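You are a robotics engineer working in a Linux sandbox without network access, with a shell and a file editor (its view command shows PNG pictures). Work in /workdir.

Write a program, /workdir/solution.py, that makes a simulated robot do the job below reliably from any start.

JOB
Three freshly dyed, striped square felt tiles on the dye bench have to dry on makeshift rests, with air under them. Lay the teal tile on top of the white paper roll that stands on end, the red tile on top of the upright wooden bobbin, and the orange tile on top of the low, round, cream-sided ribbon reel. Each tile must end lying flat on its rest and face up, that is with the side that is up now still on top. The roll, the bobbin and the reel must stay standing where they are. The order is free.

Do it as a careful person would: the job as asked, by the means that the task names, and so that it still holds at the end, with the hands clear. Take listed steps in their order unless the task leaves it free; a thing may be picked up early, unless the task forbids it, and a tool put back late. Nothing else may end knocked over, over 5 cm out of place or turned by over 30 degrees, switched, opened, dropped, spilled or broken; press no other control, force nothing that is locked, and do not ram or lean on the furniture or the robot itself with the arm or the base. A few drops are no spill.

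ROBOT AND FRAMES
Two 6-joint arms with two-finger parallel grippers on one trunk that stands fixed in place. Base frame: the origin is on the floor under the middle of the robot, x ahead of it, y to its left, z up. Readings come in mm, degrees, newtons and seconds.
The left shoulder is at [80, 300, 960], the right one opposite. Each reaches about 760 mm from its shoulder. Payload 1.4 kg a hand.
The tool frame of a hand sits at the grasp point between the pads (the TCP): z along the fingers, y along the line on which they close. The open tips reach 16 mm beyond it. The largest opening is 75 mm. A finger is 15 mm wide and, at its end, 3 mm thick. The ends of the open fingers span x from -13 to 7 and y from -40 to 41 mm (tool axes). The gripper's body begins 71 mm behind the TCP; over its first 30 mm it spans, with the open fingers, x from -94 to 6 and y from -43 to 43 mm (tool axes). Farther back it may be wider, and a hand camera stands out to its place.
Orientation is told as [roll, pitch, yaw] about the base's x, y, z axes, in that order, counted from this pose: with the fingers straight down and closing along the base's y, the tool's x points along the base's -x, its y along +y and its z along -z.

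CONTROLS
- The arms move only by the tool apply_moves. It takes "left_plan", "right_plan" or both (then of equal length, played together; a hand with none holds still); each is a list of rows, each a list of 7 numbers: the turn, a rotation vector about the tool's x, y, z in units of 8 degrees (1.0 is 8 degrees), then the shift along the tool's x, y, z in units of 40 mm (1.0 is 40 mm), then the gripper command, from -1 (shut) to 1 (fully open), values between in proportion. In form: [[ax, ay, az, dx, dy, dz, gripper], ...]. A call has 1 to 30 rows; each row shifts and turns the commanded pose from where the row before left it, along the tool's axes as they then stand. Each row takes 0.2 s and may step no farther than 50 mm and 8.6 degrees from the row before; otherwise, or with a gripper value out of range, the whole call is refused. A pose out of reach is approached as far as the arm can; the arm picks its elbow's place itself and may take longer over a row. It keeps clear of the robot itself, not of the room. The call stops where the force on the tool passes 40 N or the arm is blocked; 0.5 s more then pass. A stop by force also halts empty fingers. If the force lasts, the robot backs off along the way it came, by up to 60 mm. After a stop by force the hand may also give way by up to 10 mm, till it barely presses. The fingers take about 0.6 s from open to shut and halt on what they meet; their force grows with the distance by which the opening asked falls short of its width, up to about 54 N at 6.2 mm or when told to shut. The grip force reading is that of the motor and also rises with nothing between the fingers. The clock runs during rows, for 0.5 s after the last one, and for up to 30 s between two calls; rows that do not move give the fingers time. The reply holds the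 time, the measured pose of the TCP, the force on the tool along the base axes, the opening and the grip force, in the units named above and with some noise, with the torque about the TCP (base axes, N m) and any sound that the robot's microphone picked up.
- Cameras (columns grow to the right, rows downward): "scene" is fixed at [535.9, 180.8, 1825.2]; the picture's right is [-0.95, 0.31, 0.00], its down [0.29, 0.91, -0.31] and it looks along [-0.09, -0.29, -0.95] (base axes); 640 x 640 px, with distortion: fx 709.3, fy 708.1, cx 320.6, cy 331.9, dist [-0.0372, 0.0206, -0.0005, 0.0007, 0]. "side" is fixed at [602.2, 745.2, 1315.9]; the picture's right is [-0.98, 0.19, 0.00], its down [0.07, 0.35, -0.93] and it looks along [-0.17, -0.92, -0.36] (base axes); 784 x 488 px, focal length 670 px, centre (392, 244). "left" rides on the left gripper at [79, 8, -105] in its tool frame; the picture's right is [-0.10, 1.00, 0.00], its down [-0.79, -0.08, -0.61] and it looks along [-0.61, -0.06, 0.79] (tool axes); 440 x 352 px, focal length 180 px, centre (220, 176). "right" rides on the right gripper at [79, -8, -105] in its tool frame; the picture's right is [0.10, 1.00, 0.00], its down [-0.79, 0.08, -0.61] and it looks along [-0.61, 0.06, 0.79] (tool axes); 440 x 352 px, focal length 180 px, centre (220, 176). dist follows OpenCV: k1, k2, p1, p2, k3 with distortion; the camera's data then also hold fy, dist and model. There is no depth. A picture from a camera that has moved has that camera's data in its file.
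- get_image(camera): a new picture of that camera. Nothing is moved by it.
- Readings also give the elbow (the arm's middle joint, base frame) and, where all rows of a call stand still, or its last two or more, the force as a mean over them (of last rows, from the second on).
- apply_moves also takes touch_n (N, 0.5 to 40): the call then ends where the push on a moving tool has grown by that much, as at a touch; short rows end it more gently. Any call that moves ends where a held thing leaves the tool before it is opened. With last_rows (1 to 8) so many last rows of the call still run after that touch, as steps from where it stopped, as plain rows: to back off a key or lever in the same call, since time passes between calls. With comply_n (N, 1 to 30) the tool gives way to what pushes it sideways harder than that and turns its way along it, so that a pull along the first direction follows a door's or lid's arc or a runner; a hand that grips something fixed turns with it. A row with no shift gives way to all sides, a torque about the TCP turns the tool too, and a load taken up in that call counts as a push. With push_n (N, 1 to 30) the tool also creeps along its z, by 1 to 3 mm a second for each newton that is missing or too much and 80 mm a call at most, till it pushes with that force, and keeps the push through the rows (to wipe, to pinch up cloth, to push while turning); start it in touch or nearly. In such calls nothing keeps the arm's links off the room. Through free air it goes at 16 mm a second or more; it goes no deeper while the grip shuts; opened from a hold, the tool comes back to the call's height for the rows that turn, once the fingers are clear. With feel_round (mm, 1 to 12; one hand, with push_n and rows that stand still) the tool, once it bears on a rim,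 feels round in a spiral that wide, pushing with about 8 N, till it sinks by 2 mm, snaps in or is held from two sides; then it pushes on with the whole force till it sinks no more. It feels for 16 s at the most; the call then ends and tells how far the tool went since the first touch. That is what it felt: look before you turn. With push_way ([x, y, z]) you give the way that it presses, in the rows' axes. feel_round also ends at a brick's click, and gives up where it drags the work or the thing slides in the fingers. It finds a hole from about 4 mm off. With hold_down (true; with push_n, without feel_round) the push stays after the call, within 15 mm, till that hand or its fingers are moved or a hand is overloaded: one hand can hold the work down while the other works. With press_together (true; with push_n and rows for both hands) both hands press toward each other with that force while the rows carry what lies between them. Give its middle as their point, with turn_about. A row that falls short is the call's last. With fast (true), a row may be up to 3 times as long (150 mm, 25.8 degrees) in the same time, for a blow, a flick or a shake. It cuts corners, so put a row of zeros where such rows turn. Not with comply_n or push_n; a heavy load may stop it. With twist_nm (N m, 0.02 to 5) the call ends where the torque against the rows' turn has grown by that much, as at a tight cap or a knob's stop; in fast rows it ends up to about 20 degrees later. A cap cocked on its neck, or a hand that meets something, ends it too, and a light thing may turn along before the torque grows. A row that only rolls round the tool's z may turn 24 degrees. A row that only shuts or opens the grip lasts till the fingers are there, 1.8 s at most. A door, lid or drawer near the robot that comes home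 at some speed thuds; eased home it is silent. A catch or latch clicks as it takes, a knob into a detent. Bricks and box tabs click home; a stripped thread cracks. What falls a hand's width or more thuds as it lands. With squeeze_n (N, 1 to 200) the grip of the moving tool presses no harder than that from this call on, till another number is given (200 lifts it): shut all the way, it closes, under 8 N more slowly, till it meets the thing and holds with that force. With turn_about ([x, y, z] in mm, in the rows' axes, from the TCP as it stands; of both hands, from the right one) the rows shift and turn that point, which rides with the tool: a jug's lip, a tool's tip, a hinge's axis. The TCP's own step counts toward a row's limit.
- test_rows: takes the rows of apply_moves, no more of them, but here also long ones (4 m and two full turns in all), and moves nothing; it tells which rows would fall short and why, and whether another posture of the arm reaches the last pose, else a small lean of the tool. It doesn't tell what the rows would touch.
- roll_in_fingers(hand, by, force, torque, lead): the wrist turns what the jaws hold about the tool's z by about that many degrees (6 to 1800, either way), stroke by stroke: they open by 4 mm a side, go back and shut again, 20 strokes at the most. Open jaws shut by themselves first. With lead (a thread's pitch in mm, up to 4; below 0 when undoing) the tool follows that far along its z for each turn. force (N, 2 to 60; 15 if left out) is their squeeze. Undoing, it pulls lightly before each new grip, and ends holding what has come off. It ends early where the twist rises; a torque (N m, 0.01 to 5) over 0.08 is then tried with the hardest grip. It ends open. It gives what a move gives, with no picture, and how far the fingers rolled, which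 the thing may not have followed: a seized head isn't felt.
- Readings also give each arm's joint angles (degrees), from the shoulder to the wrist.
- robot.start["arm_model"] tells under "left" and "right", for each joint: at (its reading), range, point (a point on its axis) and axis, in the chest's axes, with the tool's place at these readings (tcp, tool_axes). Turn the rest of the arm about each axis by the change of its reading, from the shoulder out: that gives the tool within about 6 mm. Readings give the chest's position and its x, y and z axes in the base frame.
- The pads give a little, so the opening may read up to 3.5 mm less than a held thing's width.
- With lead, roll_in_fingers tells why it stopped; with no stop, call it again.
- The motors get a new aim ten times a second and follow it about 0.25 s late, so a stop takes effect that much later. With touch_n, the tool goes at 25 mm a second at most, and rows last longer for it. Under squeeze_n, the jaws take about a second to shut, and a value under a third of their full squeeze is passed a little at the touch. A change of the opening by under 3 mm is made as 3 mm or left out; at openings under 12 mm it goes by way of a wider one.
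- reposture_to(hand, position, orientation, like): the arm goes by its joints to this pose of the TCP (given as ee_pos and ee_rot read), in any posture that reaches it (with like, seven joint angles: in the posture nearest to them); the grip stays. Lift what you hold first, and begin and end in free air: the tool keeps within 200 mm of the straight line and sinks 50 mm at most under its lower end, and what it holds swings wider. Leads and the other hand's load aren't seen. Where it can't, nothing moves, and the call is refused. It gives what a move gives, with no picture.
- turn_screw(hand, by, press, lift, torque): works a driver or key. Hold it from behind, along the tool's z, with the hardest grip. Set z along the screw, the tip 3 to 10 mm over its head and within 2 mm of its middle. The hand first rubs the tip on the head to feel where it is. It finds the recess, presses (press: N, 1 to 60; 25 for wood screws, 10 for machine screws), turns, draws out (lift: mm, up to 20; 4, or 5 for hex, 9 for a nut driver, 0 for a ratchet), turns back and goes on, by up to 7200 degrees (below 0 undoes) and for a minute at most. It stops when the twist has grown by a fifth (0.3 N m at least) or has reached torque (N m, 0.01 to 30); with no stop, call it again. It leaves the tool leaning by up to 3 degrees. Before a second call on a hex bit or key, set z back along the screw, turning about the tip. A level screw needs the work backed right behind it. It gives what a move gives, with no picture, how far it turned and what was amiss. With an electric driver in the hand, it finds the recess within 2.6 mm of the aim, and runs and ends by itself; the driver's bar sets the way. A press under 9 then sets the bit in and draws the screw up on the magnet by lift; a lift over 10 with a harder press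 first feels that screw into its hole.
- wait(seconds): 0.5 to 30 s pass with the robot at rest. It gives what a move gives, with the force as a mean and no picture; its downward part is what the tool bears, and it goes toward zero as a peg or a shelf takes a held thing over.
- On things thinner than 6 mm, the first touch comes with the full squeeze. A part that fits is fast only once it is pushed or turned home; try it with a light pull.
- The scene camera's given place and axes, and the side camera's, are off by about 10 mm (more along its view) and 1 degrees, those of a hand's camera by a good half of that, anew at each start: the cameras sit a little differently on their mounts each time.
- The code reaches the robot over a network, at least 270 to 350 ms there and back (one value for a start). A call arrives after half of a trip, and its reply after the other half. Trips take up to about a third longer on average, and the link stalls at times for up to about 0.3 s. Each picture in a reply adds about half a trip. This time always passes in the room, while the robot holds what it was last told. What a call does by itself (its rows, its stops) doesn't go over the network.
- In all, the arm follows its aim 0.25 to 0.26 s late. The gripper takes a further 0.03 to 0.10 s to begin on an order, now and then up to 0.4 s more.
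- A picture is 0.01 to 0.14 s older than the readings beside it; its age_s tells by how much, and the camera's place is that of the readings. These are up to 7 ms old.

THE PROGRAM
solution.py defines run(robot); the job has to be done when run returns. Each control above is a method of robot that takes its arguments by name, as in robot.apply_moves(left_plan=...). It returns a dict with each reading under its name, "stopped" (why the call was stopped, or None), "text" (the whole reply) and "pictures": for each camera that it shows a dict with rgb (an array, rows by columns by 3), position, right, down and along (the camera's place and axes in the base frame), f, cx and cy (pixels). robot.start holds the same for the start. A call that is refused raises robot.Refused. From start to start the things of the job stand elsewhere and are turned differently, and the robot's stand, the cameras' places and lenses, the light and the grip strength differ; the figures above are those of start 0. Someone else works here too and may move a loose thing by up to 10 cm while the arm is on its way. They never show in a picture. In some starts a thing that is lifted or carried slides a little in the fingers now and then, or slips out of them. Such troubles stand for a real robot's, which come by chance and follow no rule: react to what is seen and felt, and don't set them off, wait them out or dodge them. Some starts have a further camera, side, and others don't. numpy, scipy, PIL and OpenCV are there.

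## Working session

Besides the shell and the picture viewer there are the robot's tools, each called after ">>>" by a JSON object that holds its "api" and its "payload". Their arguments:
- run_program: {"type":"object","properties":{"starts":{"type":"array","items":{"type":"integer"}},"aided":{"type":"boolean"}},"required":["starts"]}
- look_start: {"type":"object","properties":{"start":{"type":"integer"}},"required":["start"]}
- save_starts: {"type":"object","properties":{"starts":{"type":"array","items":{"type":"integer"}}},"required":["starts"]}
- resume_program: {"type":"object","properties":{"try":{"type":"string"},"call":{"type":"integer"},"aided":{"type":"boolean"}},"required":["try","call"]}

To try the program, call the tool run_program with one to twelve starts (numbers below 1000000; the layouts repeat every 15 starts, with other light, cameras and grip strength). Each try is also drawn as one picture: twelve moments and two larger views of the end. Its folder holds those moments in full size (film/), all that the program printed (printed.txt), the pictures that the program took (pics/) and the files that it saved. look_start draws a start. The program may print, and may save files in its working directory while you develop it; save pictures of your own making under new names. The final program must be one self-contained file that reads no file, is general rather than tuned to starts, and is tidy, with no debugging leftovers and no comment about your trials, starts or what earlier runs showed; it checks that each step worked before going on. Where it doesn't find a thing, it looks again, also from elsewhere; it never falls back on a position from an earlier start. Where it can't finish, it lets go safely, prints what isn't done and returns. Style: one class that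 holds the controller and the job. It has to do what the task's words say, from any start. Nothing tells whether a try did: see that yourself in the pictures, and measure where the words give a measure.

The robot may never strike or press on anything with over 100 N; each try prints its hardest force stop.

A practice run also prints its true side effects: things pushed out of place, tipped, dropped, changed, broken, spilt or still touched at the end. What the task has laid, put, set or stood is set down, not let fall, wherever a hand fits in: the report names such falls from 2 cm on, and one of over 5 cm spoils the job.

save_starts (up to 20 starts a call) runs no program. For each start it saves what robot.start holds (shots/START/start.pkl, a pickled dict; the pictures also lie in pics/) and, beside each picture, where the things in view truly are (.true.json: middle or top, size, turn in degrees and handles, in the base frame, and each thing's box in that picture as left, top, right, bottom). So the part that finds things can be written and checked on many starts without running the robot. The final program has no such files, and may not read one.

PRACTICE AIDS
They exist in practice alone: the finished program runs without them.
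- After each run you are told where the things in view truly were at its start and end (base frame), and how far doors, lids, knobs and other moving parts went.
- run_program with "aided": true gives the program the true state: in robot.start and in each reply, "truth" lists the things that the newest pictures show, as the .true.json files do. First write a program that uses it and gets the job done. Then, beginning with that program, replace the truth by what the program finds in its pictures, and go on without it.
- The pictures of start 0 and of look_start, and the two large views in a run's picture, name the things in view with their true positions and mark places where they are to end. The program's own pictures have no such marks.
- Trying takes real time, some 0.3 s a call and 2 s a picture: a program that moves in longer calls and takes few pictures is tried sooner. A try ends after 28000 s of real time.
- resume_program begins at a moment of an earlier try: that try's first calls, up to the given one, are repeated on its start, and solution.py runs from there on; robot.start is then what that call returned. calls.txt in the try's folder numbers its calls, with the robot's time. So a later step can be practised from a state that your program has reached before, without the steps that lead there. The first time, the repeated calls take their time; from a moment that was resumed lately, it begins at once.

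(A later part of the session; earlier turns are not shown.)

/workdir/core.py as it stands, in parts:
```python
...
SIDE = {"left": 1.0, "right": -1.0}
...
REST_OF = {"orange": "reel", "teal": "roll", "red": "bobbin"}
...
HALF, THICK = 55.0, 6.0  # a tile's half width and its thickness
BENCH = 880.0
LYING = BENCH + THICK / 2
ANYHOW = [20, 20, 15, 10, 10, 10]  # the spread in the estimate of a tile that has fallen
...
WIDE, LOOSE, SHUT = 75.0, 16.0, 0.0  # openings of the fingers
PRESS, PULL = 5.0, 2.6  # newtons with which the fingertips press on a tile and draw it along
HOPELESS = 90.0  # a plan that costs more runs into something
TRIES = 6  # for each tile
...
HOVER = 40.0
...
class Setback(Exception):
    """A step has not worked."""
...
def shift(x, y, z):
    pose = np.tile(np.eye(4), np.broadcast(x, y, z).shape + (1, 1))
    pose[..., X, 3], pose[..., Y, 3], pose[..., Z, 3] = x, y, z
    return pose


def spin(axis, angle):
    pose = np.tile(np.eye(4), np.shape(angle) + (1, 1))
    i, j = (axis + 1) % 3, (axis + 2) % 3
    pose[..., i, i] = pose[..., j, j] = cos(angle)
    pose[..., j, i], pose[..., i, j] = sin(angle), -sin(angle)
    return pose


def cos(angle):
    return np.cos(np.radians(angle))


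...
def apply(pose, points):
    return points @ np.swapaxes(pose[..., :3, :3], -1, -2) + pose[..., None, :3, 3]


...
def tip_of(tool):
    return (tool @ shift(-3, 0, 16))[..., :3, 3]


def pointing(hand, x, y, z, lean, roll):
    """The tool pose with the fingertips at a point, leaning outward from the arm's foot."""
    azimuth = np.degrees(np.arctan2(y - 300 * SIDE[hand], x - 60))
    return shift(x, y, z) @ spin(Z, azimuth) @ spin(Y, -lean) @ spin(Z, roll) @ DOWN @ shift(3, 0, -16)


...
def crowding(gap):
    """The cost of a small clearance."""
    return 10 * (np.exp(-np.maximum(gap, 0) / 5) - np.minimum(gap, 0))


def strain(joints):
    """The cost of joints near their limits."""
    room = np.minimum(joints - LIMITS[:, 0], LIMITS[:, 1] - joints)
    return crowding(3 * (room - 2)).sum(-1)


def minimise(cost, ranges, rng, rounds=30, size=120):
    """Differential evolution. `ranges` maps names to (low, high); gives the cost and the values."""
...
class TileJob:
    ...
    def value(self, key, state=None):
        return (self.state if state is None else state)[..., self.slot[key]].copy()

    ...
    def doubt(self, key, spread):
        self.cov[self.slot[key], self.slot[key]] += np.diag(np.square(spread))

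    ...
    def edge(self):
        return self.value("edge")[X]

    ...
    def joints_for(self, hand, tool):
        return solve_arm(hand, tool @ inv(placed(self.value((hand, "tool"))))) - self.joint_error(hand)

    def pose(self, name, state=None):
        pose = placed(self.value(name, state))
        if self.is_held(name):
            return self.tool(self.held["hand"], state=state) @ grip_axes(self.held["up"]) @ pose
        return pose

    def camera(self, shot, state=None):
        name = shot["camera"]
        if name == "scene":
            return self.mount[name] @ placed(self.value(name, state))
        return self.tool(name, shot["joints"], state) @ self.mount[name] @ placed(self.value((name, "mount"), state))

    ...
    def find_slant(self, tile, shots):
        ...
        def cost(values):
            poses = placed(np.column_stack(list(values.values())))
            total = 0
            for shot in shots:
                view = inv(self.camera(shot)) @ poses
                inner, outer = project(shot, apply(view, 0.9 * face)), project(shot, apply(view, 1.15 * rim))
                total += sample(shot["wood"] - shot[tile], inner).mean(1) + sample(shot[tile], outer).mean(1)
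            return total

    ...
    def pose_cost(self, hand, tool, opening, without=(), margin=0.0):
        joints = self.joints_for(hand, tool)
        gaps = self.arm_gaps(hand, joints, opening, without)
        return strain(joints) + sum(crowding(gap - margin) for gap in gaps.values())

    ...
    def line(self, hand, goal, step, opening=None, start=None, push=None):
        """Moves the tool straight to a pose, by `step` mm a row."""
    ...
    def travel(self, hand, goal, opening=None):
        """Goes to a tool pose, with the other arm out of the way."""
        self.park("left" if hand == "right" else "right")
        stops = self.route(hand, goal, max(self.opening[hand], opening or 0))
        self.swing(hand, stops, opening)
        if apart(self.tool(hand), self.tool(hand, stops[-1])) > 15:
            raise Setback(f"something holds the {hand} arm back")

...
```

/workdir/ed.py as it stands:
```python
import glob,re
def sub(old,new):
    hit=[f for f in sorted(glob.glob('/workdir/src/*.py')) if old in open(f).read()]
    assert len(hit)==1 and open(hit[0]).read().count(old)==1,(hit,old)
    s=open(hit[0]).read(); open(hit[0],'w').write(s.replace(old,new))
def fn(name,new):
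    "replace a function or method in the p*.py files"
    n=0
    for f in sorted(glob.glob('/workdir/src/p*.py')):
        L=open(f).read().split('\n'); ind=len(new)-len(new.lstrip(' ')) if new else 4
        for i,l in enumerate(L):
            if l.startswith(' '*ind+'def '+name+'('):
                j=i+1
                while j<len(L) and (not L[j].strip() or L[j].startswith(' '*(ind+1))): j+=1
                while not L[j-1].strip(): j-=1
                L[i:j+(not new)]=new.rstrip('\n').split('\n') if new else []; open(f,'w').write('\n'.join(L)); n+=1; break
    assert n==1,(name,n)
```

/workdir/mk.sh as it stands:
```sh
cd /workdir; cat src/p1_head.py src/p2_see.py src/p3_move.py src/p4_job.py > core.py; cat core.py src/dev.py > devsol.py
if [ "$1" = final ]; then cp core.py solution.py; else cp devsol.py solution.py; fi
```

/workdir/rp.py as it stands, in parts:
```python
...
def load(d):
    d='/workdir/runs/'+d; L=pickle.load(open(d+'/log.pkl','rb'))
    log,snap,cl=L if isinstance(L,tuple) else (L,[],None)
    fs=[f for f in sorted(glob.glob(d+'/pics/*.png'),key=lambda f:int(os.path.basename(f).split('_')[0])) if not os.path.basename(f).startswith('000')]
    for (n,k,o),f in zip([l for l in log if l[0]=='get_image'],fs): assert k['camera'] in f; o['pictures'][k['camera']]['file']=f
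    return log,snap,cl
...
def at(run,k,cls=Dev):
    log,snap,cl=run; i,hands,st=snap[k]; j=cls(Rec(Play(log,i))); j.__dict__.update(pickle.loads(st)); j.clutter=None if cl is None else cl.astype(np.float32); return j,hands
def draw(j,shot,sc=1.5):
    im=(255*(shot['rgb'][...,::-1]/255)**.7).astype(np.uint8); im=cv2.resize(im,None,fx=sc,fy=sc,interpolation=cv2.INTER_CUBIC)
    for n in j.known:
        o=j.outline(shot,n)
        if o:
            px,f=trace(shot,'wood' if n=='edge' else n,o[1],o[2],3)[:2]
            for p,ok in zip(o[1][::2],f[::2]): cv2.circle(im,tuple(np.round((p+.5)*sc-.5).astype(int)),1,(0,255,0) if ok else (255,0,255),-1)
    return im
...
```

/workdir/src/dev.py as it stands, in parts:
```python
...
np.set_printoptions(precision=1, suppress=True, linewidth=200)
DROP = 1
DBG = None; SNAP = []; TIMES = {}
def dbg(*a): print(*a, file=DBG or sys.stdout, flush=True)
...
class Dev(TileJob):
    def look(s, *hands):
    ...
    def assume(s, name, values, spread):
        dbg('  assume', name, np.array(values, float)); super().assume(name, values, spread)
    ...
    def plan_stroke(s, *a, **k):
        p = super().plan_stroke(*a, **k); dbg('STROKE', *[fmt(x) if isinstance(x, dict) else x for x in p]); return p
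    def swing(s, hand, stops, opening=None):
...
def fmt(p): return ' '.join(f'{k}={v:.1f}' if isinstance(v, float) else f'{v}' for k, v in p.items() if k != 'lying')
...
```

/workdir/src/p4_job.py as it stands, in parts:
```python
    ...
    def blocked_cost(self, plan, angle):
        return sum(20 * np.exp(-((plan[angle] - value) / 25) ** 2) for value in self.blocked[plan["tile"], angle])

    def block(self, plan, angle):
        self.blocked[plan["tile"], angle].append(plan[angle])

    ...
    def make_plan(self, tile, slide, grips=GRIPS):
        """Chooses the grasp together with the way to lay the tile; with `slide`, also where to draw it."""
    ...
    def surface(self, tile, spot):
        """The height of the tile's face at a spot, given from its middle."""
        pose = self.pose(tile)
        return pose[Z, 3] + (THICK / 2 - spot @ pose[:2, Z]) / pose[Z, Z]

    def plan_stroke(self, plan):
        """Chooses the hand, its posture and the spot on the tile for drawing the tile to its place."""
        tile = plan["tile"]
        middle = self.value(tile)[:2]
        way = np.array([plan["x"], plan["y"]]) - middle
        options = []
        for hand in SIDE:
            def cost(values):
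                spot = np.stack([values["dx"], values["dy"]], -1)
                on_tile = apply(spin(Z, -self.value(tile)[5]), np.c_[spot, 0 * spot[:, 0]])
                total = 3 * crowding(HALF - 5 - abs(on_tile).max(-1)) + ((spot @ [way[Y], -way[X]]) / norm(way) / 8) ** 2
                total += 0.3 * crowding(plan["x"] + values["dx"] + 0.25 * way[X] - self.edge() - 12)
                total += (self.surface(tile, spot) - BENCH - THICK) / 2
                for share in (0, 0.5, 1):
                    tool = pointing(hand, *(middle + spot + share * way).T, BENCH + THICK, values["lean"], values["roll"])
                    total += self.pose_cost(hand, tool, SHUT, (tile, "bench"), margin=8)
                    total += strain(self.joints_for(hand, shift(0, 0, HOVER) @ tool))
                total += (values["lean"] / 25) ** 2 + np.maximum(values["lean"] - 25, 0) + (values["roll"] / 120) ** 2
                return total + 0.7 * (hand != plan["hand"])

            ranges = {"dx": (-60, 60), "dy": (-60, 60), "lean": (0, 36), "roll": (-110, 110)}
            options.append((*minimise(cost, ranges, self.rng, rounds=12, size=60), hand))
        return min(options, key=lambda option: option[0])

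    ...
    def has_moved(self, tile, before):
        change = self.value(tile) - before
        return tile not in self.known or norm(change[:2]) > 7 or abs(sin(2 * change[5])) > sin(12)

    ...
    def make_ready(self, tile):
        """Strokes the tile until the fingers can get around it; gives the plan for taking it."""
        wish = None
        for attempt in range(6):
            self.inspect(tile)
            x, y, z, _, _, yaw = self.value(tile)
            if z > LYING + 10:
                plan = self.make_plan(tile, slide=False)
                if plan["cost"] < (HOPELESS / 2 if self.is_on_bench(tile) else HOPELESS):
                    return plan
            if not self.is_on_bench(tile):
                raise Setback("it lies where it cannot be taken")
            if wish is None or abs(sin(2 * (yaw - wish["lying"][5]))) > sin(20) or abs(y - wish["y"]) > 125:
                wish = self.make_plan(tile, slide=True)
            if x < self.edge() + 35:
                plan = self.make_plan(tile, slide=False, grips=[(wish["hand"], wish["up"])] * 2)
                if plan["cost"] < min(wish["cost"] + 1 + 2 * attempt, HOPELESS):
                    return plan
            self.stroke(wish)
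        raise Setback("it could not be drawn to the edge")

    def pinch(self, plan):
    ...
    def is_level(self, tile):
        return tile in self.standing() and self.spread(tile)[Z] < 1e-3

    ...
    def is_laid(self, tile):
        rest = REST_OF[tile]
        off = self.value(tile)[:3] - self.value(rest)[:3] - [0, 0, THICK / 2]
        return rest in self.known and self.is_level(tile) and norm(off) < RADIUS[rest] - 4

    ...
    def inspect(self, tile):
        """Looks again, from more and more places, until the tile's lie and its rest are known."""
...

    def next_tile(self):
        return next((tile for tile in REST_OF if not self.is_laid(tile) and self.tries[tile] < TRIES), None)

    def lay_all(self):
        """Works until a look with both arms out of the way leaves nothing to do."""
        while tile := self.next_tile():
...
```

```bash
cd /workdir && cat > e.py <<'E'
from ed import *
fn('next_tile','''    def next_tile(self):
        """The first tile that is left. After half of its tries, the others get their turn."""
        left = [tile for tile in REST_OF if not self.is_laid(tile) and self.tries[tile] < TRIES]
        return min(left, key=lambda tile: self.tries[tile] >= TRIES / 2, default=None)
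''')
sub('''        for attempt in range(6):
            self.inspect(tile)
''','''        for attempt in range(6):
''')
sub('''            self.stroke(wish)
''','''            self.stroke(wish)
            self.inspect(tile)
''')
sub('''            total = 0
            for shot in shots:
                view = inv(self.camera(shot)) @ poses
''','''            afloat = abs(apply(poses, rim)[..., Z].min(1) - LYING)
            total = 0.003 * afloat * (poses[:, Z, Z] < cos(8))  # a slanted tile mostly leans on the bench
            for shot in shots:
                view = inv(self.camera(shot)) @ poses
''')
fn('plan_stroke','''    def stroke_cost(self, plan, stroke):
        """The cost of drawing the tile to its place by a spot (dx, dy) on it, with a hand's lean and roll."""
        tile, hand, lean = plan["tile"], stroke["hand"], stroke["lean"]
        middle, spot = self.value(tile)[:2], np.c_[stroke["dx"], stroke["dy"]]
        way = np.array([plan["x"], plan["y"]]) - middle
        on_tile = spot @ spin(Z, self.value(tile)[5])[:2, :2]
        cost = 3 * crowding(HALF - 5 - abs(on_tile).max(-1)) + (spot @ [way[Y], -way[X]] / norm(way) / 8) ** 2
        cost += 0.3 * crowding(plan["x"] + stroke["dx"] + 0.25 * way[X] - self.edge() - 12)
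        cost += (self.surface(tile, spot) - BENCH - THICK) / 2
        flat = [name for name in REST_OF if self.value(name)[Z] < LYING + 1]
        for share in (0, 0.5, 1):
            tool = pointing(hand, *(middle + spot + share * way).T, BENCH + THICK, lean, stroke["roll"])
            cost += self.pose_cost(hand, tool, SHUT, (tile, "bench", *flat), margin=8)
            cost += strain(self.joints_for(hand, shift(0, 0, HOVER) @ tool))
        cost += (lean / 25) ** 2 + np.maximum(lean - 25, 0) + (stroke["roll"] / 120) ** 2
        return cost + 0.7 * (hand != plan["hand"]) + self.blocked_cost(stroke, "roll")

    def plan_stroke(self, plan):
        ranges = {"dx": (-60, 60), "dy": (-60, 60), "lean": (0, 48), "roll": (-110, 110)}
        options = []
        for hand in SIDE:
            fixed = {"tile": plan["tile"], "hand": hand}
            least, best = minimise(lambda values: self.stroke_cost(plan, fixed | values), ranges, self.rng, 16, 60)
            options.append({**fixed, **best, "cost": least})
        return min(options, key=lambda stroke: stroke["cost"])
''')
fn('stroke','''    def draw(self, plan):
        """Presses the shut fingertips on the tile and draws it toward its place at the edge."""
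        stroke = self.plan_stroke(plan)
        if stroke["cost"] > HOPELESS:
            raise Setback("no fingertip can reach it")
        try:
            self.stroke(stroke, np.array([plan["x"], plan["y"]]))
        except Setback:
            self.block(stroke, "roll")
            raise

    def stroke(self, stroke, place):
        hand, tile, spot = stroke["hand"], stroke["tile"], np.array([stroke["dx"], stroke["dy"]])
        before = self.value(tile)

        def fingertips(x, y, z):
            return pointing(hand, x, y, z, stroke["lean"], stroke["roll"])

        def over_tile(height):
            return fingertips(*self.value(tile)[:2] + spot, self.surface(tile, spot) + height)

        def tip():
            return tip_of(self.tool(hand))

        self.travel(hand, over_tile(HOVER - 10), SHUT)
        self.look("scene", hand)
        if self.has_moved(tile, before):
            return
        self.line(hand, over_tile(10), 10)
        self.line(hand, over_tile(-10), 4, push=np.zeros(3))
        trail = np.zeros(3)
        for _ in range(5):
            way, start = np.append(place - self.value(tile)[:2], 0), tip()
            way[X] = max(way[X], self.edge() + 10 - start[X])
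            if -3 < way[X] < 4 and abs(way[Y]) < 8:
                break
            goal = start + trail + way * (1 if norm(way) < 20 else 1 - 4 / norm(way))
            self.line(hand, fingertips(*goal), 4, start=fingertips(*start + trail),
                      push=PULL * way / norm(way) - [0, 0, PRESS])
            trail = np.clip(goal - tip(), -12, 12) * [1, 1, 0]
            self.assume(tile, self.value(tile) + [*0.85 * (tip() - start)[:2], 0, 0, 0, 0],
                        [10, 10, 0, 0, 0, 5] if self.is_level(tile) else ANYHOW)
            self.look("scene", hand)
            if not self.is_level(tile) or abs(apply(inv(self.pose(tile)), tip()[None])).max() > HALF - 3:
                break
        self.line(hand, fingertips(*tip() + [0, 0, HOVER]), 8)
        self.doubt(tile, [3, 3, 0, 0, 0, 2])
        self.look("scene", hand)
''')
sub('self.stroke(wish)','self.draw(wish)')
sub("DROP = 1","DROP = 0")
sub("dbg('STROKE', *[fmt(x) if isinstance(x, dict) else x for x in p])","dbg('STROKE', fmt(p))")
E
python3 e.py && sh mk.sh && python3 - <<'E'
import sys; sys.path.insert(0,'/workdir')
from rp import *
run=load('016_start19'); j,h=at(run,30)
p=j.make_plan('teal',True); j.plan_stroke(p)
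run=load('016_start15'); j,h=at(run,7)
for t in REST_OF: p=j.make_plan(t,True); j.plan_stroke(p)
E
```

```text
PLAN teal left 1 x=408.6 y=-107.2 turn=91.2 ahead=42.2 beside=41.7 pinch_heading=-78.4 pinch_tilt=19.0 gape=55.0 run_up=55.3 lay_heading=-75.1 lay_tilt=16.3 off_x=-1.6 off_y=9.5 release=44.2 veer=-25.4 cost=16.5 4.1s
STROKE teal right dx=15.9 dy=-1.1 lean=7.2 roll=2.3 cost=0.9
PLAN orange left 1 x=408.4 y=118.3 turn=43.7 ahead=62.4 beside=-4.3 pinch_heading=-0.1 pinch_tilt=27.8 gape=55.9 run_up=43.4 lay_heading=-15.8 lay_tilt=18.4 off_x=-1.7 off_y=0.4 release=30.5 veer=-42.0 cost=12.2 3.9s
STROKE orange left dx=18.4 dy=0.0 lean=7.5 roll=-0.6 cost=0.2
PLAN teal left -1 x=402.5 y=-124.1 turn=19.2 ahead=62.2 beside=-27.9 pinch_heading=-27.9 pinch_tilt=26.3 gape=55.9 run_up=36.5 lay_heading=-1.6 lay_tilt=6.8 off_x=-1.7 off_y=-3.4 release=34.0 veer=-36.6 cost=56.5 4.0s
STROKE teal right dx=15.5 dy=-24.2 lean=4.1 roll=46.6 cost=1.4
PLAN red left 1 x=403.4 y=-49.6 turn=-11.4 ahead=52.6 beside=27.6 pinch_heading=1.4 pinch_tilt=27.4 gape=56.0 run_up=41.2 lay_heading=-67.8 lay_tilt=4.4 off_x=-0.6 off_y=0.2 release=45.8 veer=-0.7 cost=5.5 3.9s
STROKE red left dx=16.9 dy=0.2 lean=19.6 roll=33.7 cost=0.8
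```

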